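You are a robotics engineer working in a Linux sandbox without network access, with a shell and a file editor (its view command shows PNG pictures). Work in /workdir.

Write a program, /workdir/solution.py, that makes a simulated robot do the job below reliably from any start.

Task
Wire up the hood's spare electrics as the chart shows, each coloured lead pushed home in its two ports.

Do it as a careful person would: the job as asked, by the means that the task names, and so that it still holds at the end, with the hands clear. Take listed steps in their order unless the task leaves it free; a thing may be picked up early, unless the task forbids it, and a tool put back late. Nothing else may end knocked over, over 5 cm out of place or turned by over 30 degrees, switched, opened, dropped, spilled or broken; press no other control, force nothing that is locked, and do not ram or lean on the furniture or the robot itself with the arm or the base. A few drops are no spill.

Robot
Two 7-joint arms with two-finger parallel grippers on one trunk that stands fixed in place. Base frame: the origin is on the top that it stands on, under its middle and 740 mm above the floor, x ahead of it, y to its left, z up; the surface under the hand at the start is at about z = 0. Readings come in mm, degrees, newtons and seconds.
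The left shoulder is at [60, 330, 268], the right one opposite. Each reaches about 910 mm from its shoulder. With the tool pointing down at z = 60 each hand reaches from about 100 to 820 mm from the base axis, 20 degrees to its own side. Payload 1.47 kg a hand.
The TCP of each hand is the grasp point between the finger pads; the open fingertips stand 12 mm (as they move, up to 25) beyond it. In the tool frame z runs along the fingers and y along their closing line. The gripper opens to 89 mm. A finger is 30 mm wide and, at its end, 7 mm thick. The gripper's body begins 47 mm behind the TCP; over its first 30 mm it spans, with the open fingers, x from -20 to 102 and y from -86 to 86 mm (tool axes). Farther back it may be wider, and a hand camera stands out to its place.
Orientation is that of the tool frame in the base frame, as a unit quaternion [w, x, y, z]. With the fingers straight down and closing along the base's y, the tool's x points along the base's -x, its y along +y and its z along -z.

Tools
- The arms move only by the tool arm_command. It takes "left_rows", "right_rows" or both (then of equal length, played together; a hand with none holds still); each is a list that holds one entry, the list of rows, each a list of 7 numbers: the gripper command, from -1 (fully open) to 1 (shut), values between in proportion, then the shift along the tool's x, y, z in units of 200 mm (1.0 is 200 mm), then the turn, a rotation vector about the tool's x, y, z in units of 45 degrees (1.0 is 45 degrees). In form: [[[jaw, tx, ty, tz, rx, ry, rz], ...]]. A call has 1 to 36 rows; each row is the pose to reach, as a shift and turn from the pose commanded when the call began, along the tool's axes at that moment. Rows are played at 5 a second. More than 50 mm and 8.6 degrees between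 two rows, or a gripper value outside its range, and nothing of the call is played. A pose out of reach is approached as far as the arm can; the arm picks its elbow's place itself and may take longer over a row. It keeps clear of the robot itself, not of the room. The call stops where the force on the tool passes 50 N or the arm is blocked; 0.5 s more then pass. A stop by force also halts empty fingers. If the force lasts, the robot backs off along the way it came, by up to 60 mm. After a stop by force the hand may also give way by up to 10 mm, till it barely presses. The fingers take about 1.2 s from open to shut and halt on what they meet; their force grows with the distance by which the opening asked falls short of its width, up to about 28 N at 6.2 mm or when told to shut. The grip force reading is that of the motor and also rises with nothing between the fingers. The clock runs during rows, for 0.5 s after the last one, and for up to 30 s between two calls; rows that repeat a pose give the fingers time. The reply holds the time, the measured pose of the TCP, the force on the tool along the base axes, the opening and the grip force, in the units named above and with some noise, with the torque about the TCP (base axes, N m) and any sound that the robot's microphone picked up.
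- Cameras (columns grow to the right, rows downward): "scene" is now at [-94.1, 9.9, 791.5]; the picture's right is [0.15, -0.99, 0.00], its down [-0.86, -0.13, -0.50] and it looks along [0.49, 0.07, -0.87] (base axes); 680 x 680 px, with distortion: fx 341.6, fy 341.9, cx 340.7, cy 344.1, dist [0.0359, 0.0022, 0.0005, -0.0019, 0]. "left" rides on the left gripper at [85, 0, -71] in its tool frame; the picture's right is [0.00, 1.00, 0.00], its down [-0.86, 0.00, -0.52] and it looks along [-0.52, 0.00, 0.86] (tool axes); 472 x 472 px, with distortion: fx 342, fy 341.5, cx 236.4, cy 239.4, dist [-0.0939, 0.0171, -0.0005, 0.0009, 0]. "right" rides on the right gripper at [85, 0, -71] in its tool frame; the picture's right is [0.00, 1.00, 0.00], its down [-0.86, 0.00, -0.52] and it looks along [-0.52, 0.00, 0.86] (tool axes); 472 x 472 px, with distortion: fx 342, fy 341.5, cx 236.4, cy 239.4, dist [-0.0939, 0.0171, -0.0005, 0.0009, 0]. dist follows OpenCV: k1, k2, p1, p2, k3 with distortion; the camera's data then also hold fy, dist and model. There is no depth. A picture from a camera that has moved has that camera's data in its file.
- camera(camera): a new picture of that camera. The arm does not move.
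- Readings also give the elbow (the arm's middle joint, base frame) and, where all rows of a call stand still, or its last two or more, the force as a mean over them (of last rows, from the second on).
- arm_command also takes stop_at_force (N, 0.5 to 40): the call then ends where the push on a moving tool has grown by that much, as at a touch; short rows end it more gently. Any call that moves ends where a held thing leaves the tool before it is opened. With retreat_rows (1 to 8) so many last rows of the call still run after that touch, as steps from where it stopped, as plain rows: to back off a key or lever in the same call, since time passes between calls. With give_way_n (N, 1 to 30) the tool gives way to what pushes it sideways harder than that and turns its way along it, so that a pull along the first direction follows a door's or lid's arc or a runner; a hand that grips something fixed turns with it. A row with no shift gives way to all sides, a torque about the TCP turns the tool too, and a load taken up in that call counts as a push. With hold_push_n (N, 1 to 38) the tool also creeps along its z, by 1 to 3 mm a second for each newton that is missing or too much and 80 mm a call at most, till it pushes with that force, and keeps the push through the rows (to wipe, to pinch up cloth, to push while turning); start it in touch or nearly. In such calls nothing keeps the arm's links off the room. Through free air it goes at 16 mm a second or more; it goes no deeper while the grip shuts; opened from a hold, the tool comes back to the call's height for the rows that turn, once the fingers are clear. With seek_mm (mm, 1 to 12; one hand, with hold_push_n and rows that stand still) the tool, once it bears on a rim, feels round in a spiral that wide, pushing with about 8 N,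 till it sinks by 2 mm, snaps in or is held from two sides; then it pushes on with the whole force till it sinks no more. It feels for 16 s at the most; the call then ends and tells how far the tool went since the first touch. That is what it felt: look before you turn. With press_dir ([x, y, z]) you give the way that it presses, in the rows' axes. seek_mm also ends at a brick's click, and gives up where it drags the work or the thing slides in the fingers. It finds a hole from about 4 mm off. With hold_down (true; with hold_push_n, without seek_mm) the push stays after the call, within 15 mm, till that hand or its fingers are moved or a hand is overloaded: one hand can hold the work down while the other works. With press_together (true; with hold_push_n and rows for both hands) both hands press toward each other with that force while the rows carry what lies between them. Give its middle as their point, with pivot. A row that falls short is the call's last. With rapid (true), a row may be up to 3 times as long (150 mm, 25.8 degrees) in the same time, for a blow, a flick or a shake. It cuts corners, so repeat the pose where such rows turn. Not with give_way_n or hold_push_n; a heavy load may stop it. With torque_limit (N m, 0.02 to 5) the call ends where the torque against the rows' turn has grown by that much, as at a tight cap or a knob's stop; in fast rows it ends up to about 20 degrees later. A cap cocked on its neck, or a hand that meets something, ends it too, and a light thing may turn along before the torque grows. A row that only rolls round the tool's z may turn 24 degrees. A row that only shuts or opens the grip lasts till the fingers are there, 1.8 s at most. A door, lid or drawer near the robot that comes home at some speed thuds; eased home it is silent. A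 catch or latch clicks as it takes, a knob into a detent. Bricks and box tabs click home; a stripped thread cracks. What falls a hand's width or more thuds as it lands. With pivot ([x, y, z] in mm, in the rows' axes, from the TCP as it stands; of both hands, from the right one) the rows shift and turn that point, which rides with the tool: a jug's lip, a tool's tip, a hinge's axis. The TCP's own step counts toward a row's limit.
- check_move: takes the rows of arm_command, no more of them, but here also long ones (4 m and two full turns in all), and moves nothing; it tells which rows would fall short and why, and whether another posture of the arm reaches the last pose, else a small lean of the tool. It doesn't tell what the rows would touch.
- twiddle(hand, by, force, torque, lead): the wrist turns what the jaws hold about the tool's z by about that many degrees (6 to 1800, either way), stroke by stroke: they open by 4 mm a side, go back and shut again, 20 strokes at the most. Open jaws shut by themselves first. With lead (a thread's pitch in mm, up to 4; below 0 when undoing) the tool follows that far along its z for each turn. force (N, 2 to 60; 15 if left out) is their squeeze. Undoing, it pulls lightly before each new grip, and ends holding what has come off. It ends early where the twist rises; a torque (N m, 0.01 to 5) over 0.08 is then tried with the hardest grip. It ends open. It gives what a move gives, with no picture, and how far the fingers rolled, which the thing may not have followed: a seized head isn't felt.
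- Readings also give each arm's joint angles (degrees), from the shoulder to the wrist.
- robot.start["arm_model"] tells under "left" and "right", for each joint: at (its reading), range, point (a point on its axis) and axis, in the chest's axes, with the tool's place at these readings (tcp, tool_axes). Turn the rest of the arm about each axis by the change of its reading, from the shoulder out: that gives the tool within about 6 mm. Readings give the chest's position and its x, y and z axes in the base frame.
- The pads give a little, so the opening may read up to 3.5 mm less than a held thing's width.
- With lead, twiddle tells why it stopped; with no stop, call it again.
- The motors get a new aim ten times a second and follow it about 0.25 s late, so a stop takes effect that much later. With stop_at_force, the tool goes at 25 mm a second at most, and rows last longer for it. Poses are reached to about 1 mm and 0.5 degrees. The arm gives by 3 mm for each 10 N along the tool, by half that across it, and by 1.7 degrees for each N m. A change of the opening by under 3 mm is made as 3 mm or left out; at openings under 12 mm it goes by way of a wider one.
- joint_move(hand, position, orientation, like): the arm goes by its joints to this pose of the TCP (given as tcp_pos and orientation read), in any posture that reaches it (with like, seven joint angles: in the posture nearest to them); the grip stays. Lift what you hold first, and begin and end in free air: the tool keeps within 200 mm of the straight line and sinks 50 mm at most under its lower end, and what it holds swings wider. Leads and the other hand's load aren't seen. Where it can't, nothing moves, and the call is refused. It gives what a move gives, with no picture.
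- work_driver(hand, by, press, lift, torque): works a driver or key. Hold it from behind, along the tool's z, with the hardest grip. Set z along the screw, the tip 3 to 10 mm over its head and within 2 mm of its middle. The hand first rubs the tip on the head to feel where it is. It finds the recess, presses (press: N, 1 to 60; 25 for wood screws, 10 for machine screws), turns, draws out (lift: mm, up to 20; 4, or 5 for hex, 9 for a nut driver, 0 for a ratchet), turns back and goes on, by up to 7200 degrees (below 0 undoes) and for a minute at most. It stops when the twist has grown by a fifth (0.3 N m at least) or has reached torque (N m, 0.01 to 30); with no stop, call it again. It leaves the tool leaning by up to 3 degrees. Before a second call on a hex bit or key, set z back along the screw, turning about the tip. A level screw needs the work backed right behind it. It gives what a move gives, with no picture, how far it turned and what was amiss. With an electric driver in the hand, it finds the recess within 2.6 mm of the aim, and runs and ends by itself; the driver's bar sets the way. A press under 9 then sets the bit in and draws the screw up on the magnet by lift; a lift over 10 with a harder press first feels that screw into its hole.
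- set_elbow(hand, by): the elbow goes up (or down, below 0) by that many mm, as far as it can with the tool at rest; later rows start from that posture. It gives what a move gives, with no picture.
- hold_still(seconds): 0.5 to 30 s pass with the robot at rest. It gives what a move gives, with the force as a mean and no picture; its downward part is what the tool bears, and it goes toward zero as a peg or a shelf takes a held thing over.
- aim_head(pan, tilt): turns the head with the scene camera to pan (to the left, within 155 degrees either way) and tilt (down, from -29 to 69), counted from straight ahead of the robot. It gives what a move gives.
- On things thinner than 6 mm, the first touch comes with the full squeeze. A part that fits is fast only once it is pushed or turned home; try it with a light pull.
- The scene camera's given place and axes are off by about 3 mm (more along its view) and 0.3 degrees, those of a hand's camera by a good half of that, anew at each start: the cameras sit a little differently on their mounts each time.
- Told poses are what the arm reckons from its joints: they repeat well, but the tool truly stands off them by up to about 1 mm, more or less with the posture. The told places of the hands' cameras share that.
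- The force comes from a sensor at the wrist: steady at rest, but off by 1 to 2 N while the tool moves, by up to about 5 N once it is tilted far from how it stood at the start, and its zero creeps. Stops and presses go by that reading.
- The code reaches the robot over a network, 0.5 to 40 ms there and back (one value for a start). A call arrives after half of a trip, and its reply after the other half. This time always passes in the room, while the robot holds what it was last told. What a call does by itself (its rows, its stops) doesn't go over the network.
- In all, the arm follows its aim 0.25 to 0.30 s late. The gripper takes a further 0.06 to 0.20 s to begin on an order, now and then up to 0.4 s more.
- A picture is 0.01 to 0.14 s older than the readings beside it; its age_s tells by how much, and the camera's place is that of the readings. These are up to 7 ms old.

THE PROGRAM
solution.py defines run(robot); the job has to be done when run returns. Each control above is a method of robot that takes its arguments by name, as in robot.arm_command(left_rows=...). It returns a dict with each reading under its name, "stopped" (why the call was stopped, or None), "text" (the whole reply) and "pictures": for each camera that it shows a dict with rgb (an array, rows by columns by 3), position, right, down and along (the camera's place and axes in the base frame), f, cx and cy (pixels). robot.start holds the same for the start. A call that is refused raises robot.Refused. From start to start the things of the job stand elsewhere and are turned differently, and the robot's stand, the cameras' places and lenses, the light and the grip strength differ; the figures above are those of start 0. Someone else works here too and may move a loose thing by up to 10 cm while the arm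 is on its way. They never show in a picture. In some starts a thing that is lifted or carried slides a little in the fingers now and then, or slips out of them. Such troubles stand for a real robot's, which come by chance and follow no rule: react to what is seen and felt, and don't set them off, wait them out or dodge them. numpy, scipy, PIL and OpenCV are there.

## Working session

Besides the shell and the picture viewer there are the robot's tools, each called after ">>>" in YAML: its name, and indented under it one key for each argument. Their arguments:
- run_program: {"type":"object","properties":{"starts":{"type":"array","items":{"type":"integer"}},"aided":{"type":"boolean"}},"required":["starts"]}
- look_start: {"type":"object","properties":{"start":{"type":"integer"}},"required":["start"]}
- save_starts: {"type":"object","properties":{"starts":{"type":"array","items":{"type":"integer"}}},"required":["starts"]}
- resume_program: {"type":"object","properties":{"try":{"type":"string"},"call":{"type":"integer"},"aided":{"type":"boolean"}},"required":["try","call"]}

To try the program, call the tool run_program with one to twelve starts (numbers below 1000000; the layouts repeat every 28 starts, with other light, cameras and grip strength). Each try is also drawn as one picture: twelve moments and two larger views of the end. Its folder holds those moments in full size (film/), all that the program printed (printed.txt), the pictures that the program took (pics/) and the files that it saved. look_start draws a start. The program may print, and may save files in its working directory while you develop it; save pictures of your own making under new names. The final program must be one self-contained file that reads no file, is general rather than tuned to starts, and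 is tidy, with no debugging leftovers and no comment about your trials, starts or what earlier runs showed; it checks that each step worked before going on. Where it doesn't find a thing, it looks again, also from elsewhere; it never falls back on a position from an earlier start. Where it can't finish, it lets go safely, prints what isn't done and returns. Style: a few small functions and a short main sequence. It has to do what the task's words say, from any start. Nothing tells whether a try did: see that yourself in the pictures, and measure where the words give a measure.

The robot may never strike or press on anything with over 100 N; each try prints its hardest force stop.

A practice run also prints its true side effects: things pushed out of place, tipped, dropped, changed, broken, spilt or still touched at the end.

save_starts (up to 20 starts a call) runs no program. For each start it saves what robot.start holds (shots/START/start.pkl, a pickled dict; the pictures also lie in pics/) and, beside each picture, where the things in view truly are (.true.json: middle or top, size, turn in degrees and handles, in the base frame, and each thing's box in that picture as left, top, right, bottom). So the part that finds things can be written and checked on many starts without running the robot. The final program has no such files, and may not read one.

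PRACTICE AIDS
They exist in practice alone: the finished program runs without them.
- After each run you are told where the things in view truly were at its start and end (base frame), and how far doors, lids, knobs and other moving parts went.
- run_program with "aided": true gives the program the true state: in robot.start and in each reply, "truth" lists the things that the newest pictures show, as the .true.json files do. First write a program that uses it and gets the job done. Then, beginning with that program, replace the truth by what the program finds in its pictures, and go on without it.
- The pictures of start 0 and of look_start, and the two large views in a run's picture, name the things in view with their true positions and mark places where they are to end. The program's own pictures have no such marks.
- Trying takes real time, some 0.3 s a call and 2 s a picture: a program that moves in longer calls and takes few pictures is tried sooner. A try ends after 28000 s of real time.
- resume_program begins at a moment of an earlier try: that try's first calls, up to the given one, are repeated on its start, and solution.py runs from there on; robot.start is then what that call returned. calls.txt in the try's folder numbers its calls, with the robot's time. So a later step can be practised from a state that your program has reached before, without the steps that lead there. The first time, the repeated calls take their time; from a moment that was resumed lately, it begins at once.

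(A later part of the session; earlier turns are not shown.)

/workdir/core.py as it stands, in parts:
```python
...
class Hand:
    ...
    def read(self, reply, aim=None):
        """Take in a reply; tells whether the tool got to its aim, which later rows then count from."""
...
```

```bash
cd /workdir && cat dev.py mock.py sum.sh build.sh lv.py; tail -40 /tmp/mock8/log.txt | cut -c1-220
```

```text
# ================================================================ development logging (not in the final file)
import pickle as _pickle, time as _time, traceback as _tb, re as _re
_LOG, _N, _T0, _ROBOT = [None], [0, 0], _time.time(), [None]
def _log(*a):
    if _LOG[0] is None: _LOG[0] = open('log.txt', 'w')
    print(*a, file=_LOG[0], flush=True)
def _s(x, B=None):
    B = B or _B[0]
    if isinstance(x, Plug): return 'Plug(%.0f,%.0f y%.0f s%.2f)' % (*B.local(x.middle)[:2], wrap(x.yaw - B.yaw), x.score)
    if isinstance(x, Frame): return 'F(%.0f,%.0f y%.0f)' % (*B.local(x.origin)[:2], wrap(x.yaw - B.yaw))
    if isinstance(x, TopView): return 'view%d' % x.number
    if isinstance(x, Hand): return x.side
    if isinstance(x, Job): return ''
    if isinstance(x, (tuple, list)): return '(' + ' '.join(map(_s, x)) + ')'
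    if isinstance(x, (float, np.floating)): return '%.2f' % x
    if isinstance(x, Rotation): return 'y%.0f' % wrap(bearing(-x.as_matrix()[:, 0]) - B.yaw)
    if isinstance(x, np.ndarray): return str((B.local(x) if x.shape == (3,) else x).round(1).tolist())
    if isinstance(x, dict) and 'rgb' in x: return 'pic'
    return str(x)
_B = [Frame((0, 0), 0)]
class _Robot:
    def __init__(s, r): s._r = r; s.start = r.start; s.Refused = r.Refused
    def __getattr__(s, name):
        def call(**k):
            _N[0] += 1
            try: r = getattr(s._r, name)(**k)
            except s.Refused as e:
                _log('   #%d %s REFUSED %s' % (_N[0], name, e)); raise
            side = k.get('hand') or ('left' if 'left_rows' in k else 'right' if 'right_rows' in k else None)
            if name == 'check_move' and 'fall short' in r['text']: _log('CHECK#%d' % _N[0]); _log('   # check', r['text'][:300])
            if side and side + '_tcp_pos' in r:
                extra = [l[:150] for l in r['text'].split('\n') if not l.startswith(('left_', 'right_', 'chest', 'head', 'clock', 'stops so far', 'left joints allow', 'right joints allow'))]
                R = Rotation.from_quat(np.roll(r[side + '_orientation'], -1))
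                _log('   #%d t%.0f %s %s%s %s %s w%.1f F%s j%s el%.0f %s' % (_N[0], r['clock'], side[0].upper(), name[:5], len(k[side + '_rows'][0]) if side + '_rows' in k else '', _s(np.array(r[side + '_tcp_pos'])), _s(R), r[side + '_gripper_width'],
                     np.round(_B[0].axes @ r[side + '_wrist_force']).astype(int).tolist(), np.round(np.array(r[side + '_joint angles'])[1:]).astype(int).tolist(), _B[0].local(np.array(r[side + '_elbow']))[1], ' | '.join(extra)))
            return r
        return call
def _trace(owner, name, quiet=False):
    f = owner[name] if isinstance(owner, dict) else getattr(owner, name)
    def g(*a, **k):
        if not quiet: _log('>', name, *map(_s, a))
        try: r = f(*a, **k)
        except Stuck as e:
            _log('<', name, 'STUCK', e); raise
        _log('<', name, *(map(_s, a) if quiet else ()), '=', _s(r))
        return r
    if isinstance(owner, dict): owner[name] = g
    else: setattr(owner, name, g)
_tv = TopView.__init__
def _tv2(self, pic, board, *a):
    _N[1] += 1; self.number = _N[1]
    _pickle.dump((dict(pic, rgb=cv2.imencode('.png', pic['rgb'])[1]), board.origin, board.yaw, a), open('view%03d.pkl' % _N[1], 'wb'))
    _tv(self, pic, board, *a)
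TopView.__init__ = _tv2
_fb = find_board
def find_board(robot):
    b = _fb(robot); _log('board', b.origin.round(1), round(b.yaw, 2)); _B[0] = b; return b
_mp = match_ports
def match_ports(board, pics, turn):
    b, s = _mp(board, pics, turn); _log('ports', b.origin.round(1), round(b.yaw, 2), round(s, 2)); _B[0] = b if turn else _B[0]; return b, s
def _h(h): return '%s%.0f+%.0f' % ('B' if h.radius > 3 else 'C', h.behind, h.run_up) if h else None
for _n in ('plug_in', 'check'): _trace(Job, _n)
for _n in ('order', 'press_again'): _trace(Job, _n, True)
for _n in ('park',): _trace(Hand, _n, True)
_ph = push_home
def push_home(hand, port, *a):
    n = _N[0]; r = _ph(hand, port, *a); _log('push%.0f%s%s' % (port, '+' if r else '-', '' if _N[0] - n < 3 else '(seek#%d)' % _N[0])); return r
_gr = Hand.grasp
def _gr2(self, landing, pose, radius):
    n = _N[0]; r = _gr(self, landing, pose, radius)
    _log('%sgrasp%s' % (self.side[0], '+' if r else '-#%d' % (n + 2))); return r
Hand.grasp = _gr2
_fe = Hand.feel
def _fe2(self, *path, force=10, pace=10):
    r = _fe(self, *path, force=force, pace=pace)
    if not r and force in (5, 8, 10): _log('STOP%d#%d' % (force, _N[0]))
    return r
Hand.feel = _fe2
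_fd = Job.find
def _fd2(self, colour, tried):
    v, p, port = _fd(self, colour, tried); _log('find v%d %s' % (v.number, _s(p))); return v, p, port
Job.find = _fd2
_hl, _CR = Job.holds, {}
def _hl2(self, view, colour, plug, tried):
    r = _hl(self, view, colour, plug, tried)
    ob = view.obstacles(colour, plug, view.cord(colour, plug), [n for n in TONES if self.filled[n]])
    _CR.clear(); _CR.update({_h(h): view.crowding(h, *ob) for h in r}); _log('   # holds', ' '.join('%s:%.0f' % x for x in _CR.items())); return r
Job.holds = _hl2
_in = insert
def insert(hand, hold, *a):
    if hold.run_up or _CR[_h(hold)] > 9: _log('%s:%.0f' % (_h(hold), _CR[_h(hold)]))
    return _in(hand, hold, *a)
_pf = Job.pull_free
def _pf2(self, colour, holds, places):
    _log('PULL v%d n%d' % (_N[1], len(places))); r = _pf(self, colour, holds, places)
    _log('%s:%.0f ->' % (_h(r), _CR.get(_h(r), -1)), *[_s(p) for p in self.sightings[colour] if p.score == 1]); return r
Job.pull_free = _pf2
_gp = TopView.gap
def _gp2(self, colour, port):
    g = _gp(self, colour, port); _log('%s:%s' % (colour[:3], g)); return g
TopView.gap = _gp2
_mv = Hand.move
def _mv2(self, *path, **k):
    guess = self.arm.follow(self.angles, steps_along(self.aim, path or [self.aim], 45))
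    r = _mv(self, *path, **k)
    if r and guess:
        e = norm(self.arm.forward(guess[-1])[2][3] - self.arm.forward(self.angles)[2][3])
        if e > 70: _log('ELBOW#%d off %.0f' % (_N[0], e))
    return r
Hand.move = _mv2
_run = run
def run(robot):
    try: _run(_Robot(robot))
    except Exception:
        _log(_tb.format_exc()); print(_tb.format_exc()[-600:])
    _log('real %.0f s' % (_time.time() - _T0))
# kinematic mock: python mock.py START  -> /tmp/mock/log.txt
import os,sys,json,pickle,numpy as np,cv2
from view import load
i=int(sys.argv[1]); src=open('core.py').read()+open('dev.py').read()
BS=pickle.load(open('boards.pkl','rb')); T=json.load(open(f'shots/{i}/pics/000_scene.true.json'))['things']
os.makedirs(f'/tmp/mock{i}',exist_ok=True); os.chdir(f'/tmp/mock{i}')
exec(compile(src,'sol','exec'))
B=Frame(*BS[i%28]); rng=np.random.default_rng(i)
CH=dict(blue=[330,135],brown=[360,105],pink=[205,75],green=[300,45],purple=[235,15],orange=[-15,-235],white=[-45,-205],black=[-75,-295],red=[-105,-265],yellow=[-135,-325])
match_chart=lambda p,b:CH; _mp=lambda b,p,t:(B,1); _fb=lambda r:B; camera_error=lambda *a:np.zeros(3)
P=[dict(c=t['name'].split()[0],p=np.array(t['centre'])-heading(t['yaw']-90),y=t['yaw']-90,port=None) for t in T if 'plug' in t['name']]
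for k,c in enumerate(list(TONES)[5:]):
    a=rng.uniform(-160,-42)
    for d in (0,36): P.append(dict(c=c,p=B.at(a,-10-78*k-d,6),y=B.yaw+rng.uniform(-15,15),port=None))
RAT=1.1*np.exp(np.array(list(TONES.values()))@np.linalg.inv([[1/3,1,0],[1/3,-1,-1],[1/3,0,1]]))-.1
COL={c:np.clip(r*MAT,0,255).tolist() for c,r in zip(TONES,RAT)}
class R:
    class Refused(Exception): pass
    def __init__(s):
        s.start=load(i); s.t=0; s.S={}; s.held=None
        for d in ('left','right'):
            A=Arm(s.start['arm_model'][d],s.start['chest position']); q=np.radians(s.start[d+'_joint angles']); s.S[d]=dict(A=A,q=q,pose=A.pose(q),w=88.8)
    def reply(s,text=''):
        r=dict(text=text,stopped=None,clock=s.t)
        for d,h in s.S.items():
            r.update({d+'_tcp_pos':h['pose'][0].tolist(),d+'_orientation':np.roll(h['pose'][1].as_quat(),1).tolist(),d+'_joint angles':np.degrees(h['q']).tolist(),d+'_gripper_width':h['w'],d+'_wrist_force':[0,0,0],d+'_elbow':h['A'].forward(h['q'])[2][3].tolist()})
        return r
    def check_move(s,**k):
        assert len(next(iter(k.values()))[0])<=36; return dict(text='every row is in reach')
    def joint_move(s,hand,position,orientation,like):
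        h=s.S[hand]; h['q']=np.radians(like); h['pose']=np.array(position),Rotation.from_quat(np.roll(orientation,-1)); s.t+=2.5; return s.reply()
    def arm_command(s,**k):
        d='left' if 'left_rows' in k else 'right'; h=s.S[d]; rows=np.array(k[d+'_rows'][0]); p0,r0=h['pose']; text=''
        assert len(rows)<=36 and norm(np.diff(np.vstack([np.zeros(7),rows])[:,1:4],axis=0),axis=1).max()*200<50
        poses=[(p0+r0.apply(r[1:4]*200),r0*Rotation.from_rotvec(r[4:]*45,degrees=True)) for r in rows]
        q=h['A'].follow(h['q'],poses)
        if not q: return s.reply('fell short; the commanded pose')
        h['q']=q[-1]; h['pose']=poses[-1]; s.t+=.5+len(rows)*.2; w=44.7*(1-rows[-1,0]); F=Frame(poses[-1][0],bearing(poses[-1][1].apply((-1,0,0))))
        if w<1 and not s.held:
            h['w']=0
            for x in P:
                l=F.local(x['p'])
                if abs(l[1])<6 and -5<l[0]<140 and abs(poses[-1][0][2]-22-x['p'][2])<8 and rng.random()>.15: s.held=x,l[0]; h['w']=12 if l[0]<25 else 2.8; break
        elif w>1:
            if s.held and s.held[0]['port'] is None: s.held[0]['p'][2]=6
            s.held=None; h['w']=w
        if s.held and s.held[0]['port'] is None:
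            x=s.held[0]; x['p']=F.at(s.held[1],0,poses[-1][0][2]-22); x['y']=F.yaw; l=B.local(x['p'])
            if l[0]>-12 and l[2]>30 and rng.random()>.1:
                x['port']=PORTS[abs(PORTS-l[1]).argmin()]; x['p']=B.at(-12-3*(rng.random()<.1),x['port'],42); text='heard: snap'
            if l[0]>-12 and l[2]>30: h['pose']=B.at(-18,l[1],poses[-1][0][2]),poses[-1][1]; text+=' commanded pose'
        return s.reply(text)
    def camera(s,camera):
        p,r=s.S[camera]['pose']; pic=dict(s.start['pictures'][camera],position=p+r.apply((85,0,-71)),right=r.apply((0,1,0)),down=r.apply((-.857,0,-.515)),along=r.apply((-.515,0,.857)))
        im=np.zeros((472,472,3),np.uint8)+np.uint8(MAT)
        for x in sorted(P,key=lambda x:x['p'][2]):
            F=Frame(x['p'],x['y']); z=x['p'][2]
            for pts in (F.at(*np.array([(12,6),(-12,6),(-13,4.3),(-24,2),(-24,-2),(-13,-4.3),(-12,-6),(12,-6)]).T,z),): cv2.fillPoly(im,[np.int32(project(pic,pts)*8)],COL[x['c']],shift=3)
            end=F.at(-160,0,2) if x['port'] is None else B.at(-140,np.mean(CH[x['c']]),20)
            cv2.polylines(im,[np.int32(project(pic,np.linspace(F.at(-24 if x['port'] is None else -45,0,z),end,9))*8)],False,COL[x['c']],3,shift=3)
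            cv2.polylines(im,[np.int32(project(pic,F.at([-24,-45],0,z))*8)],False,COL[x['c']],3,shift=3)
        return dict(pictures={camera:dict(pic,rgb=cv2.blur(im,(2,2)))})
cv2.setNumThreads(1); run(R())
grep -v '^   #' $1/log.txt | sed 's/< plug_in = None//; s/> plug_in /\n>/; s/< park \(l\|r\).*/park\1/; s/< order.*=/\n>order/; s/Plug//g; s/\.00//g; s/ = True/+/; s/ = \(False\|None\)/-/; s/find //; s/< press_again /press/' | tr '\n' ' ' | sed 's/ >/\n>/g; s/  */ /g' | awk -v all=$3 '/^> (green|purple|brown|pink|blue|red|white|yellow|black|orange) v[0-9]* \([^)]*\) .grasp\+ push[-0-9]*\+ *$/ && all=="" {n++; next} {print} END {print n " plain"}' | cut -c1-${2:-700}; grep -h 'leant\|its limit\|blocked\|REFUSED\|thud' $1/log.txt | cut -c1-250 | head -5; grep -o ' t[0-9]* ' $1/log.txt | tail -1
cat /workdir/core.py /workdir/dev.py > /workdir/solution.py
from core import *
from view import save
import pickle, glob, sys
def lv(f):
    pic,o,y,a=pickle.load(open(f,'rb')); pic['rgb']=cv2.imdecode(pic['rgb'],1); V=TopView(pic,Frame(o,y),*a); V.pic=pic; return V
PAL=np.array([(0,200,0),(150,0,220),(130,70,20),(255,140,200),(0,60,255),(255,0,0),(255,255,255),(255,230,0),(0,0,0),(255,130,0)],np.float32)
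def draw(V,k=1.5,marks=(),both=True,title=''):
    out=[]; sh=np.dstack(list(V.leads.values())); F=[(c,p) for c in TONES for p in V.plugs(c)]
    for j,im in enumerate((np.clip(V.rgb*(120/np.median(V.rgb[V.known])),0,255).astype(np.uint8),(sh@PAL+((1-sh.sum(-1))*V.known)[...,None]*(110,125,120)).astype(np.uint8))[:1+both]):
        im=cv2.resize(np.ascontiguousarray(im[::-1,::-1]),None,fx=k,fy=k,interpolation=cv2.INTER_CUBIC)
        def px(p):
            c=V.board.local(p)[...,:2]-V.corner
            return np.round(((np.array(V.known.shape)-1-c)[...,::-1]+.5)*k-.5).astype(np.int32)
        for n,p in F*(j==both):
            P=Frame(*p[:2]).at(*np.array([(-12,8),(12,8),(26,0),(12,-8),(-12,-8)]).T)
            cv2.polylines(im,[px(P)],True,(0,255,255)); cv2.putText(im,'%s%.2f'%(n[:3],p.score),tuple(px(p.middle-25*heading(p.yaw)).tolist()),0,.35,(0,255,255))
        for m in marks: cv2.polylines(im,[px(np.array(m))],False,(255,0,255))
        cv2.putText(im,title,(3,14),0,.5,(255,255,0))
        out.append(im)
    return out
def grid(ims,n):
    h=max(i.shape[0] for i in ims); w=max(i.shape[1] for i in ims); ims=[np.pad(i,((0,h-i.shape[0]),(0,w-i.shape[1]),(0,0))) for i in ims]
    ims+=[ims[0]*0]*(-len(ims)%n); return np.vstack([np.hstack(ims[k:k+n]) for k in range(0,len(ims),n)])
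if __name__=='__main__':
    # python lv.py both|raw run:n,n run:n
    ims=[]
    for a in sys.argv[2:]:
        r,ns=a.split(':'); d=glob.glob(f'runs/{r}')[0] if '_' in r else sorted(glob.glob(f'runs/*_start{r}'))[-1]
        for n in ns.split(','):
            V=lv(f'{d}/view{int(n):03d}.pkl'); ims+=draw(V,min(1.5,620/V.known.shape[1]),both=sys.argv[1]=='both',title=f'{r}:{n}')
    save('a',grid(ims,2 if sys.argv[1]=='both' and len(ims)<9 else 3 if sys.argv[1]=='raw' else 2))
   #319 t452 L joint [-102.6, 417.8, 269.9] y0 w22.0 F[0, 0, 0] j[-95, 6, 161, 24, 111, -75] el769 
   #321 t453 L arm_c1 [-103.0, 417.6, 270.0] y0 w22.0 F[0, 0, 0] j[-95, 6, 161, 24, 111, -75] el769 
PULL v37 n0
None:-1 ->
   #323 t456 L joint [-74.2, 343.8, 180.0] y-50 w22.0 F[0, 0, 0] j[-64, -7, 169, 8, 84, -124] el699 
   #325 t456 L arm_c1 [-74.2, 343.8, 180.0] y-50 w22.0 F[0, 0, 0] j[-64, -7, 169, 8, 84, -124] el699 
find v38 Plug(-85,383 y-15 s0.91)
   # holds B7+24:1 B7+36:1 B7+48:1 B7+60:1 B7+72:1 B7+84:1 B7+96:2 B7+108:2 B7+120:2 C44+0:0 C54+0:0 C64+0:0 C74+0:0 C84+0:0 C94+0:0 C104+0:0 C114+0:0 C124+0:0 C134+0:3 C144+0:26 B7+0:0
   #327 t459 L joint [-102.9, 383.2, 270.0] y0 w22.0 F[0, 0, 0] j[-86, 4, 161, 20, 101, -74] el758 
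   #329 t459 L arm_c1 [-103.0, 383.2, 270.0] y0 w22.0 F[0, 0, 0] j[-86, 4, 161, 20, 101, -74] el758 
PULL v39 n0
None:-1 ->
   #331 t462 L joint [-65.4, 378.6, 180.0] y-50 w22.0 F[0, 0, 0] j[-83, 24, 170, 30, 107, -158] el728 
   #333 t463 L arm_c1 [-65.3, 378.5, 180.0] y-50 w22.0 F[0, 0, 0] j[-83, 24, 170, 30, 107, -158] el728 
find v40 Plug(-76,418 y-15 s0.90)
   # holds B7+24:1 B7+36:1 B7+48:1 B7+60:1 B7+72:1 B7+84:1 B7+96:2 B7+108:2 B7+120:2 C44+0:0 C54+0:0 C64+0:0 C74+0:0 C84+0:0 C94+0:0 C104+0:0 C114+0:0 C124+0:0 C134+0:3 C144+0:25 B7+0:0
   #335 t465 L joint [-102.6, 417.8, 269.9] y0 w22.0 F[0, 0, 0] j[-95, 6, 161, 24, 111, -75] el769 
   #337 t466 L arm_c1 [-103.0, 417.7, 270.0] y0 w22.0 F[0, 0, 0] j[-95, 6, 161, 24, 111, -75] el769 
PULL v41 n0
None:-1 ->
   #339 t468 L joint [-74.2, 343.9, 180.0] y-50 w22.0 F[0, 0, 0] j[-64, -7, 169, 8, 84, -124] el699 
   #341 t469 L arm_c1 [-74.2, 343.9, 180.0] y-50 w22.0 F[0, 0, 0] j[-64, -7, 169, 8, 84, -124] el699 
find v42 Plug(-86,383 y-15 s0.90)
   # holds B7+24:1 B7+36:1 B7+48:1 B7+60:1 B7+72:1 B7+84:1 B7+96:2 B7+108:2 B7+120:2 C44+0:0 C54+0:0 C64+0:0 C74+0:0 C84+0:0 C94+0:0 C104+0:0 C114+0:0 C124+0:0 C134+0:3 C144+0:22 B7+0:0
   #343 t472 L joint [-102.9, 383.1, 270.0] y0 w22.0 F[0, 0, 0] j[-86, 4, 161, 20, 101, -74] el758 
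   #345 t472 L arm_c1 [-103.0, 383.0, 270.0] y0 w22.0 F[0, 0, 0] j[-86, 4, 161, 20, 101, -74] el758 
PULL v43 n0
None:-1 ->
   #347 t475 L joint [-65.4, 378.6, 180.0] y-50 w22.0 F[0, 0, 0] j[-83, 24, 170, 30, 107, -158] el728 
   #349 t475 L arm_c1 [-65.3, 378.5, 180.0] y-50 w22.0 F[0, 0, 0] j[-83, 24, 170, 30, 107, -158] el728 
find v44 Plug(-76,418 y-15 s0.90)
   # holds B7+24:1 B7+36:1 B7+48:1 B7+60:1 B7+72:1 B7+84:1 B7+96:2 B7+108:2 B7+120:2 C44+0:0 C54+0:0 C64+0:0 C74+0:0 C84+0:0 C94+0:0 C104+0:0 C114+0:0 C124+0:0 C134+0:3 C144+0:24 B7+0:0
   #351 t478 L joint [-102.6, 417.9, 269.9] y0 w22.0 F[0, 0, 0] j[-95, 6, 161, 24, 111, -75] el769 
   #353 t479 L arm_c1 [-103.0, 417.7, 270.0] y0 w22.0 F[0, 0, 0] j[-95, 6, 161, 24, 111, -75] el769 
PULL v45 n0
None:-1 ->
   #355 t481 L joint [-74.3, 343.7, 180.0] y-50 w22.0 F[0, 0, 0] j[-64, -7, 169, 8, 84, -124] el699 
   #357 t482 L arm_c1 [-74.3, 343.7, 180.0] y-50 w22.0 F[0, 0, 0] j[-64, -7, 169, 8, 84, -124] el699 
find v46 Plug(-85,383 y-15 s0.91)
   # holds B7+24:1 B7+36:1 B7+48:1 B7+60:1 B7+72:1 B7+84:1 B7+96:2 B7+108:2 B7+120:2 C44+0:0 C54+0:0 C64+0:0 C74+0:0 C84+0:0 C94+0:0 C104+0:0 C114+0:0 C124+0:0 C134+0:3 C144+0:25 B7+0:0
```

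```bash
cd /workdir && sh build.sh && python -c "import ast;ast.parse(open('solution.py').read())" && cp core.py old/core_v3.py
```

```text
(no output)
```

>>> run_program:
  starts: [56,57,58,60,61,62,63,65,74,81]

```text
start 56: the program ran to its end; ended at 1940 s after 1290 calls; force stops 0; side effects: none; picture: runs/014_start56/film.png
truly, at the start (base frame, mm): green lead middle [284.0, 443.0, 2.0]; green plug middle [397.0, 438.0, 6.0], turned 79.0 degrees; green plug middle [390.0, 403.0, 6.0], turned 79.0 degrees; purple lead middle [225.0, 329.0, 2.0]; purple plug middle [336.0, 303.0, 6.0], turned 68.0 degrees; purple plug middle [322.0, 270.0, 6.0], turned 68.0 degrees; brown lead middle [282.0, 250.0, 2.0]; brown plug middle [395.0, 238.0, 6.0], turned 75.0 degrees; brown plug middle [386.0, 203.0, 6.0], turned 75.0 degrees; pink lead middle [228.0, 184.0, 2.0]; pink plug middle [329.0, 134.0, 6.0], turned 55.0 degrees; pink plug middle [308.0, 104.0, 6.0], turned 55.0 degrees; blue lead middle [309.0, 61.0, 2.0]; blue plug middle [420.0, 83.0, 6.0], turned 92.0 degrees; blue plug middle [421.0, 47.0, 6.0], turned 92.0 degrees; red lead middle [307.0, 7.0, 2.0]
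truly, at the end (base frame, mm): green lead middle [379.0, 182.0, 33.0]; green plug middle [454.0, 55.0, 42.0], turned 90.0 degrees; green plug middle [454.0, 310.0, 42.0], turned 90.0 degrees; purple lead middle [382.0, 135.0, 28.0]; purple plug middle [454.0, 25.0, 42.0], turned 90.0 degrees; purple plug middle [454.0, 245.0, 42.0], turned 90.0 degrees; brown lead middle [371.0, 245.0, 21.0]; brown plug middle [454.0, 370.0, 42.0], turned 90.0 degrees; brown plug middle [454.0, 115.0, 42.0], turned 90.0 degrees; pink lead middle [349.0, 146.0, 21.0]; pink plug middle [454.0, 215.0, 42.0], turned 90.0 degrees; pink plug middle [454.0, 85.0, 42.0], turned 90.0 degrees; blue lead middle [375.0, 243.0, 23.0]; blue plug middle [454.0, 145.0, 42.0], turned 90.0 degrees; blue plug middle [454.0, 340.0, 42.0], turned 90.0 degrees; red lead middle [376.0, -179.0, 30.0]
no loose orange plug was found
no loose black plug was found
no loose black plug was found
no loose orange plug was found
no loose black plug was found
no loose orange plug was found
Not wired: black, orange

start 57: the program ran to its end; ended at 938 s after 486 calls; force stops 1, the hardest at 50 N; side effects: none; picture: runs/014_start57/film.png
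truly, at the start (base frame, mm): green lead middle [244.0, 391.0, 2.0]; green plug middle [358.0, 392.0, 6.0], turned 81.0 degrees; green plug middle [352.0, 356.0, 6.0], turned 81.0 degrees; purple lead middle [242.0, 240.0, 2.0]; purple plug middle [354.0, 253.0, 6.0], turned 87.0 degrees; purple plug middle [353.0, 217.0, 6.0], turned 87.0 degrees; brown lead middle [194.0, 108.0, 3.0]; brown plug middle [290.0, 170.0, 6.0], turned 109.0 degrees; brown plug middle [303.0, 136.0, 6.0], turned 114.0 degrees; pink lead middle [217.0, 73.0, 3.0]; pink plug middle [331.0, 91.0, 6.0], turned 87.0 degrees; pink plug middle [326.0, 53.0, 6.0], turned 94.0 degrees; blue lead middle [236.0, 8.0, 2.0]; blue plug middle [348.0, 13.0, 6.0], turned 84.0 degrees; blue plug middle [344.0, -23.0, 6.0], turned 84.0 degrees; red lead middle [205.0, -85.0, 2.0]
truly, at the end (base frame, mm): green lead middle [320.0, 138.0, 31.0]; green plug middle [404.0, 5.0, 42.0], turned 90.0 degrees; green plug middle [404.0, 260.0, 42.0], turned 90.0 degrees; purple lead middle [312.0, 82.0, 28.0]; purple plug middle [404.0, -25.0, 42.0], turned 90.0 degrees; purple plug middle [404.0, 195.0, 42.0], turned 90.0 degrees; brown lead middle [319.0, 192.0, 22.0]; brown plug middle [404.0, 320.0, 42.0], turned 90.0 degrees; brown plug middle [404.0, 65.0, 42.0], turned 90.0 degrees; pink lead middle [311.0, 121.0, 27.0]; pink plug middle [404.0, 165.0, 42.0], turned -90.0 degrees; pink plug middle [404.0, 35.0, 42.0], turned 90.0 degrees; blue lead middle [321.0, 192.0, 25.0]; blue plug middle [404.0, 95.0, 42.0], turned 90.0 degrees; blue plug middle [404.0, 290.0, 42.0], turned 90.0 degrees; red lead middle [316.0, -225.0, 26.0]
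All leads are wired and checked.

start 58: the program ran to its end; ended at 912 s after 475 calls; force stops 1, the hardest at 50 N; side effects: none; picture: runs/014_start58/film.png
truly, at the start (base frame, mm): green lead middle [248.0, 208.0, 2.0]; green plug middle [324.0, 292.0, 6.0], turned 128.0 degrees; green plug middle [346.0, 264.0, 6.0], turned 128.0 degrees; purple lead middle [313.0, 242.0, 6.0]; purple plug middle [425.0, 244.0, 6.0], turned 82.0 degrees; purple plug middle [420.0, 209.0, 6.0], turned 82.0 degrees; brown lead middle [209.0, 0.0, 2.0]; brown plug middle [318.0, 31.0, 6.0], turned 97.0 degrees; brown plug middle [322.0, -5.0, 6.0], turned 97.0 degrees; pink lead middle [309.0, 73.0, 2.0]; pink plug middle [417.0, 103.0, 6.0], turned 96.0 degrees; pink plug middle [421.0, 67.0, 6.0], turned 96.0 degrees; blue lead middle [294.0, -52.0, 4.0]; blue plug middle [405.0, -37.0, 6.0], turned 91.0 degrees; blue plug middle [407.0, -70.0, 6.0], turned 83.0 degrees; red lead middle [304.0, -89.0, 2.0]
truly, at the end (base frame, mm): green lead middle [375.0, 82.0, 35.0]; green plug middle [454.0, -45.0, 42.0], turned 90.0 degrees; green plug middle [454.0, 210.0, 42.0], turned 90.0 degrees; purple lead middle [377.0, 36.0, 30.0]; purple plug middle [454.0, -75.0, 42.0], turned 90.0 degrees; purple plug middle [454.0, 145.0, 42.0], turned 90.0 degrees; brown lead middle [370.0, 149.0, 22.0]; brown plug middle [454.0, 270.0, 42.0], turned 90.0 degrees; brown plug middle [454.0, 15.0, 42.0], turned 91.0 degrees; pink lead middle [351.0, 50.0, 19.0]; pink plug middle [454.0, 115.0, 42.0], turned 90.0 degrees; pink plug middle [454.0, -15.0, 42.0], turned 90.0 degrees; blue lead middle [385.0, 143.0, 23.0]; blue plug middle [454.0,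 45.0, 42.0], turned 90.0 degrees; blue plug middle [454.0, 240.0, 42.0], turned 90.0 degrees; red lead middle [364.0, -275.0, 22.0]
All leads are wired and checked.

start 60: the program ran to its end; ended at 1683 s after 967 calls; force stops 0; side effects: none; picture: runs/014_start60/film.png
truly, at the start (base frame, mm): green lead middle [311.0, 282.0, 2.0]; green plug middle [424.0, 281.0, 6.0], turned 80.0 degrees; green plug middle [418.0, 246.0, 6.0], turned 80.0 degrees; purple lead middle [242.0, 163.0, 2.0]; purple plug middle [356.0, 161.0, 6.0], turned 80.0 degrees; purple plug middle [349.0, 126.0, 6.0], turned 80.0 degrees; brown lead middle [295.0, 9.0, 4.0]; brown plug middle [389.0, 73.0, 6.0], turned 115.0 degrees; brown plug middle [403.0, 40.0, 6.0], turned 114.0 degrees; pink lead middle [281.0, -20.0, 3.0]; pink plug middle [393.0, -4.0, 6.0], turned 87.0 degrees; pink plug middle [392.0, -42.0, 6.0], turned 91.0 degrees; blue lead middle [238.0, -105.0, 2.0]; blue plug middle [350.0, -90.0, 6.0], turned 88.0 degrees; blue plug middle [349.0, -126.0, 6.0], turned 88.0 degrees; red lead middle [251.0, -186.0, 2.0]
truly, at the end (base frame, mm): green lead middle [386.0, 32.0, 28.0]; green plug middle [454.0, -95.0, 42.0], turned 90.0 degrees; green plug middle [454.0, 160.0, 42.0], turned 90.0 degrees; purple lead middle [381.0, -16.0, 25.0]; purple plug middle [454.0, -125.0, 42.0], turned 90.0 degrees; purple plug middle [454.0, 95.0, 42.0], turned 90.0 degrees; brown lead middle [431.0, 81.0, 23.0]; brown plug middle [454.0, 220.0, 42.0], turned 90.0 degrees; brown plug middle [453.0, -35.0, 42.0], turned 91.0 degrees; pink lead middle [345.0, 2.0, 11.0]; pink plug middle [445.0, 41.0, 7.0], turned 71.0 degrees; pink plug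 middle [454.0, -65.0, 42.0], turned 90.0 degrees; blue lead middle [376.0, 93.0, 26.0]; blue plug middle [454.0, -5.0, 42.0], turned 90.0 degrees; blue plug middle [454.0, 190.0, 42.0], turned 90.0 degrees; red lead middle [365.0, -326.0, 26.0]
no loose pink plug was found
no loose pink plug was found
no loose pink plug was found
Not wired: pink

start 61: the program ran to its end; ended at 1851 s after 1101 calls; force stops 0; side effects: none; picture: runs/014_start61/film.png
truly, at the start (base frame, mm): green lead middle [283.0, 382.0, 2.0]; green plug middle [396.0, 369.0, 6.0], turned 75.0 degrees; green plug middle [386.0, 334.0, 6.0], turned 75.0 degrees; purple lead middle [260.0, 237.0, 2.0]; purple plug middle [371.0, 260.0, 6.0], turned 93.0 degrees; purple plug middle [372.0, 224.0, 6.0], turned 93.0 degrees; brown lead middle [284.0, 176.0, 2.0]; brown plug middle [397.0, 182.0, 6.0], turned 84.0 degrees; brown plug middle [393.0, 146.0, 6.0], turned 84.0 degrees; pink lead middle [208.0, 61.0, 4.0]; pink plug middle [317.0, 87.0, 6.0], turned 98.0 degrees; pink plug middle [321.0, 53.0, 6.0], turned 94.0 degrees; blue lead middle [288.0, 62.0, 2.0]; blue plug middle [399.0, 42.0, 6.0], turned 71.0 degrees; blue plug middle [387.0, 8.0, 6.0], turned 71.0 degrees; red lead middle [264.0, -115.0, 2.0]
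truly, at the end (base frame, mm): green lead middle [387.0, 133.0, 33.0]; green plug middle [454.0, 5.0, 42.0], turned 89.0 degrees; green plug middle [454.0, 260.0, 42.0], turned 90.0 degrees; purple lead middle [384.0, 99.0, 41.0]; purple plug middle [454.0, -24.0, 42.0], turned 88.0 degrees; purple plug middle [453.0, 195.0, 42.0], turned 91.0 degrees; brown lead middle [389.0, 196.0, 21.0]; brown plug middle [454.0, 320.0, 42.0], turned 90.0 degrees; brown plug middle [454.0, 65.0, 42.0], turned 90.0 degrees; pink lead middle [363.0, 195.0, 19.0]; pink plug middle [454.0, 165.0, 42.0], turned -90.0 degrees; pink plug middle [349.0, 116.0, 6.0], turned 109.0 degrees; blue lead middle [388.0, 195.0, 25.0]; blue plug middle [454.0, 95.0, 42.0], turned 90.0 degrees; blue plug middle [454.0, 290.0, 42.0], turned 90.0 degrees; red lead middle [393.0, -244.0, 29.0]
a pink plug would not go in
a pink plug would not go in
a pink plug would not go in
Not wired: pink

start 62: the program ran to its end; ended at 2034 s after 1306 calls; force stops 2, the hardest at 50 N; side effects: none; picture: runs/014_start62/film.png
truly, at the start (base frame, mm): green lead middle [217.0, 410.0, 3.0]; green plug middle [330.0, 417.0, 6.0], turned 85.0 degrees; green plug middle [326.0, 382.0, 6.0], turned 83.0 degrees; purple lead middle [308.0, 374.0, 2.0]; purple plug middle [414.0, 414.0, 6.0], turned 101.0 degrees; purple plug middle [421.0, 379.0, 6.0], turned 101.0 degrees; brown lead middle [233.0, 270.0, 2.0]; brown plug middle [344.0, 295.0, 6.0], turned 94.0 degrees; brown plug middle [346.0, 259.0, 6.0], turned 94.0 degrees; pink lead middle [256.0, 208.0, 2.0]; pink plug middle [368.0, 215.0, 6.0], turned 84.0 degrees; pink plug middle [365.0, 179.0, 6.0], turned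 84.0 degrees; blue lead middle [254.0, 130.0, 2.0]; blue plug middle [366.0, 116.0, 6.0], turned 74.0 degrees; blue plug middle [356.0, 81.0, 6.0], turned 74.0 degrees; red lead middle [311.0, 0.0, 2.0]
truly, at the end (base frame, mm): green lead middle [327.0, 293.0, 16.0]; green plug middle [454.0, 360.0, 42.0], turned 90.0 degrees; green plug middle [400.0, 204.0, 7.0], turned 95.0 degrees; purple lead middle [379.0, 188.0, 26.0]; purple plug middle [454.0, 75.0, 42.0], turned 89.0 degrees; purple plug middle [454.0, 295.0, 42.0], turned 90.0 degrees; brown lead middle [379.0, 292.0, 30.0]; brown plug middle [454.0, 420.0, 42.0], turned -90.0 degrees; brown plug middle [454.0, 165.0, 42.0], turned -90.0 degrees; pink lead middle [354.0, 184.0, 20.0]; pink plug middle [454.0, 265.0, 42.0], turned 90.0 degrees; pink plug middle [454.0, 135.0, 42.0], turned 90.0 degrees; blue lead middle [371.0, 290.0, 29.0]; blue plug middle [454.0, 195.0, 42.0], turned 90.0 degrees; blue plug middle [454.0, 390.0, 42.0], turned 90.0 degrees; red lead middle [414.0, -43.0, 33.0]
a green plug would not go in
a red plug would not go in
no loose black plug was found
a green plug would not go in
a red plug would not go in
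a green plug would not go in
a red plug would not go in
Not wired: green, red

start 63: the program ran to its end; ended at 1473 s after 886 calls; force stops 0; side effects: none; picture: runs/014_start63/film.png
truly, at the start (base frame, mm): green lead middle [177.0, 211.0, 2.0]; green plug middle [274.0, 269.0, 6.0], turned 112.0 degrees; green plug middle [288.0, 235.0, 6.0], turned 112.0 degrees; purple lead middle [294.0, 207.0, 6.0]; purple plug middle [406.0, 215.0, 6.0], turned 83.0 degrees; purple plug middle [402.0, 179.0, 6.0], turned 83.0 degrees; brown lead middle [222.0, 141.0, 4.0]; brown plug middle [335.0, 129.0, 6.0], turned 75.0 degrees; brown plug middle [324.0, 95.0, 6.0], turned 74.0 degrees; pink lead middle [290.0, 109.0, 2.0]; pink plug middle [403.0, 110.0, 6.0], turned 82.0 degrees; pink plug middle [397.0, 74.0, 6.0], turned 81.0 degrees; blue lead middle [292.0, 4.0, 2.0]; blue plug middle [400.0, 35.0, 6.0], turned 97.0 degrees; blue plug middle [404.0, -1.0, 6.0], turned 97.0 degrees; red lead middle [285.0, -70.0, 2.0]
truly, at the end (base frame, mm): green lead middle [373.0, 80.0, 31.0]; green plug middle [454.0, -45.0, 42.0], turned 90.0 degrees; green plug middle [454.0, 210.0, 42.0], turned 90.0 degrees; purple lead middle [400.0, 41.0, 35.0]; purple plug middle [454.0, -75.0, 42.0], turned 90.0 degrees; purple plug middle [454.0, 145.0, 42.0], turned 90.0 degrees; brown lead middle [387.0, 142.0, 41.0]; brown plug middle [454.0, 270.0, 42.0], turned -90.0 degrees; brown plug middle [454.0, 15.0, 42.0], turned -90.0 degrees; pink lead middle [385.0, 79.0, 31.0]; pink plug middle [454.0, 115.0, 42.0], turned 90.0 degrees; pink plug middle [454.0, -15.0, 42.0], turned 90.0 degrees; blue lead middle [433.0, 101.0, 45.0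]; blue plug middle [454.0, 45.0, 42.0], turned 90.0 degrees; blue plug middle [454.0, 240.0, 42.0], turned 91.0 degrees; red lead middle [364.0, -275.0, 26.0]
no loose orange plug was found
no loose orange plug was found
no loose orange plug was found
Not wired: orange

start 65: the program ran to its end; ended at 845 s after 426 calls; force stops 0; side effects: none; picture: runs/014_start65/film.png
truly, at the start (base frame, mm): green lead middle [294.0, 278.0, 2.0]; green plug middle [403.0, 307.0, 6.0], turned 95.0 degrees; green plug middle [407.0, 271.0, 6.0], turned 95.0 degrees; purple lead middle [213.0, 214.0, 2.0]; purple plug middle [326.0, 204.0, 6.0], turned 76.0 degrees; purple plug middle [317.0, 169.0, 6.0], turned 76.0 degrees; brown lead middle [231.0, 109.0, 2.0]; brown plug middle [342.0, 127.0, 6.0], turned 90.0 degrees; brown plug middle [343.0, 91.0, 6.0], turned 90.0 degrees; pink lead middle [213.0, 30.0, 2.0]; pink plug middle [324.0, 44.0, 6.0], turned 88.0 degrees; pink plug middle [323.0, 8.0, 6.0], turned 88.0 degrees; blue lead middle [286.0, -40.0, 2.0]; blue plug middle [397.0, -18.0, 6.0], turned 92.0 degrees; blue plug middle [398.0, -54.0, 6.0], turned 92.0 degrees; red lead middle [290.0, -152.0, 2.0]
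truly, at the end (base frame, mm): green lead middle [378.0, 82.0, 32.0]; green plug middle [454.0, -45.0, 42.0], turned 90.0 degrees; green plug middle [454.0, 210.0, 42.0], turned 90.0 degrees; purple lead middle [381.0, 35.0, 28.0]; purple plug middle [454.0, -75.0, 42.0], turned 90.0 degrees; purple plug middle [454.0, 145.0, 42.0], turned 90.0 degrees; brown lead middle [382.0, 141.0, 19.0]; brown plug middle [454.0, 271.0, 42.0], turned 89.0 degrees; brown plug middle [454.0, 15.0, 42.0], turned 90.0 degrees; pink lead middle [349.0, 47.0, 21.0]; pink plug middle [454.0, 115.0, 42.0], turned 90.0 degrees; pink plug middle [454.0, -15.0, 42.0], turned 90.0 degrees; blue lead middle [375.0, 143.0, 23.0]; blue plug middle [454.0, 45.0, 42.0], turned 90.0 degrees; blue plug middle [454.0, 240.0, 42.0], turned 90.0 degrees; red lead middle [366.0, -276.0, 25.0]
All leads are wired and checked.

start 74: the program ran to its end; ended at 3740 s after 1927 calls; force stops 0; side effects: none; picture: runs/014_start74/film.png
truly, at the start (base frame, mm): green lead middle [286.0, 226.0, 2.0]; green plug middle [397.0, 203.0, 6.0], turned 69.0 degrees; green plug middle [384.0, 170.0, 6.0], turned 69.0 degrees; purple lead middle [296.0, 134.0, 2.0]; purple plug middle [408.0, 122.0, 6.0], turned 75.0 degrees; purple plug middle [399.0, 87.0, 6.0], turned 75.0 degrees; brown lead middle [207.0, 32.0, 2.0]; brown plug middle [321.0, 33.0, 6.0], turned 81.0 degrees; brown plug middle [315.0, -2.0, 6.0], turned 81.0 degrees; pink lead middle [281.0, -42.0, 2.0]; pink plug middle [394.0, -36.0, 6.0], turned 84.0 degrees; pink plug middle [390.0, -72.0, 6.0], turned 84.0 degrees; blue lead middle [260.0, -148.0, 2.0]; blue plug middle [372.0, -131.0, 6.0], turned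 90.0 degrees; blue plug middle [372.0, -167.0, 6.0], turned 90.0 degrees; red lead middle [274.0, -224.0, 2.0]
truly, at the end (base frame, mm): green lead middle [384.0, -17.0, 27.0]; green plug middle [454.0, -145.0, 42.0], turned 90.0 degrees; green plug middle [454.0, 110.0, 42.0], turned 90.0 degrees; purple lead middle [376.0, -65.0, 26.0]; purple plug middle [454.0, -175.0, 42.0], turned 90.0 degrees; purple plug middle [454.0, 45.0, 42.0], turned 90.0 degrees; brown lead middle [368.0, 40.0, 25.0]; brown plug middle [454.0, 170.0, 42.0], turned 90.0 degrees; brown plug middle [454.0, -85.0, 42.0], turned 90.0 degrees; pink lead middle [350.0, -53.0, 19.0]; pink plug middle [454.0, 15.0, 42.0], turned 90.0 degrees; pink plug middle [454.0, -115.0, 42.0], turned 90.0 degrees; blue lead middle [374.0, 42.0, 27.0]; blue plug middle [454.0, -55.0, 42.0], turned 90.0 degrees; blue plug middle [454.0, 140.0, 42.0], turned 90.0 degrees; red lead middle [364.0, -376.0, 25.0]
a orange plug would not go in
All leads are wired and checked.

start 81: the program ran to its end; ended at 907 s after 463 calls; force stops 0; side effects: none; picture: runs/014_start81/film.png
truly, at the start (base frame, mm): green lead middle [261.0, 412.0, 2.0]; green plug middle [374.0, 418.0, 6.0], turned 84.0 degrees; green plug middle [370.0, 383.0, 6.0], turned 84.0 degrees; purple lead middle [224.0, 251.0, 2.0]; purple plug middle [315.0, 318.0, 6.0], turned 117.0 degrees; purple plug middle [332.0, 286.0, 6.0], turned 117.0 degrees; brown lead middle [256.0, 155.0, 2.0]; brown plug middle [342.0, 228.0, 6.0], turned 121.0 degrees; brown plug middle [361.0, 198.0, 6.0], turned 121.0 degrees; pink lead middle [205.0, 100.0, 4.0]; pink plug middle [310.0, 140.0, 6.0], turned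 103.0 degrees; pink plug middle [317.0, 104.0, 6.0], turned 102.0 degrees; blue lead middle [200.0, 36.0, 2.0]; blue plug middle [310.0, 62.0, 6.0], turned 94.0 degrees; blue plug middle [312.0, 26.0, 6.0], turned 94.0 degrees; red lead middle [202.0, -41.0, 2.0]
truly, at the end (base frame, mm): green lead middle [336.0, 184.0, 33.0]; green plug middle [404.0, 55.0, 42.0], turned 90.0 degrees; green plug middle [404.0, 310.0, 42.0], turned 90.0 degrees; purple lead middle [319.0, 139.0, 28.0]; purple plug middle [404.0, 25.0, 42.0], turned 90.0 degrees; purple plug middle [404.0, 245.0, 42.0], turned 90.0 degrees; brown lead middle [321.0, 243.0, 21.0]; brown plug middle [404.0, 370.0, 42.0], turned 90.0 degrees; brown plug middle [404.0, 115.0, 42.0], turned 90.0 degrees; pink lead middle [303.0, 131.0, 21.0]; pink plug middle [404.0, 215.0, 42.0], turned 90.0 degrees; pink plug middle [404.0, 85.0, 42.0], turned 90.0 degrees; blue lead middle [315.0, 234.0, 34.0]; blue plug middle [404.0, 145.0, 42.0], turned 90.0 degrees; blue plug middle [404.0, 340.0, 42.0], turned 90.0 degrees; red lead middle [315.0, -175.0, 24.0]
All leads are wired and checked.
```

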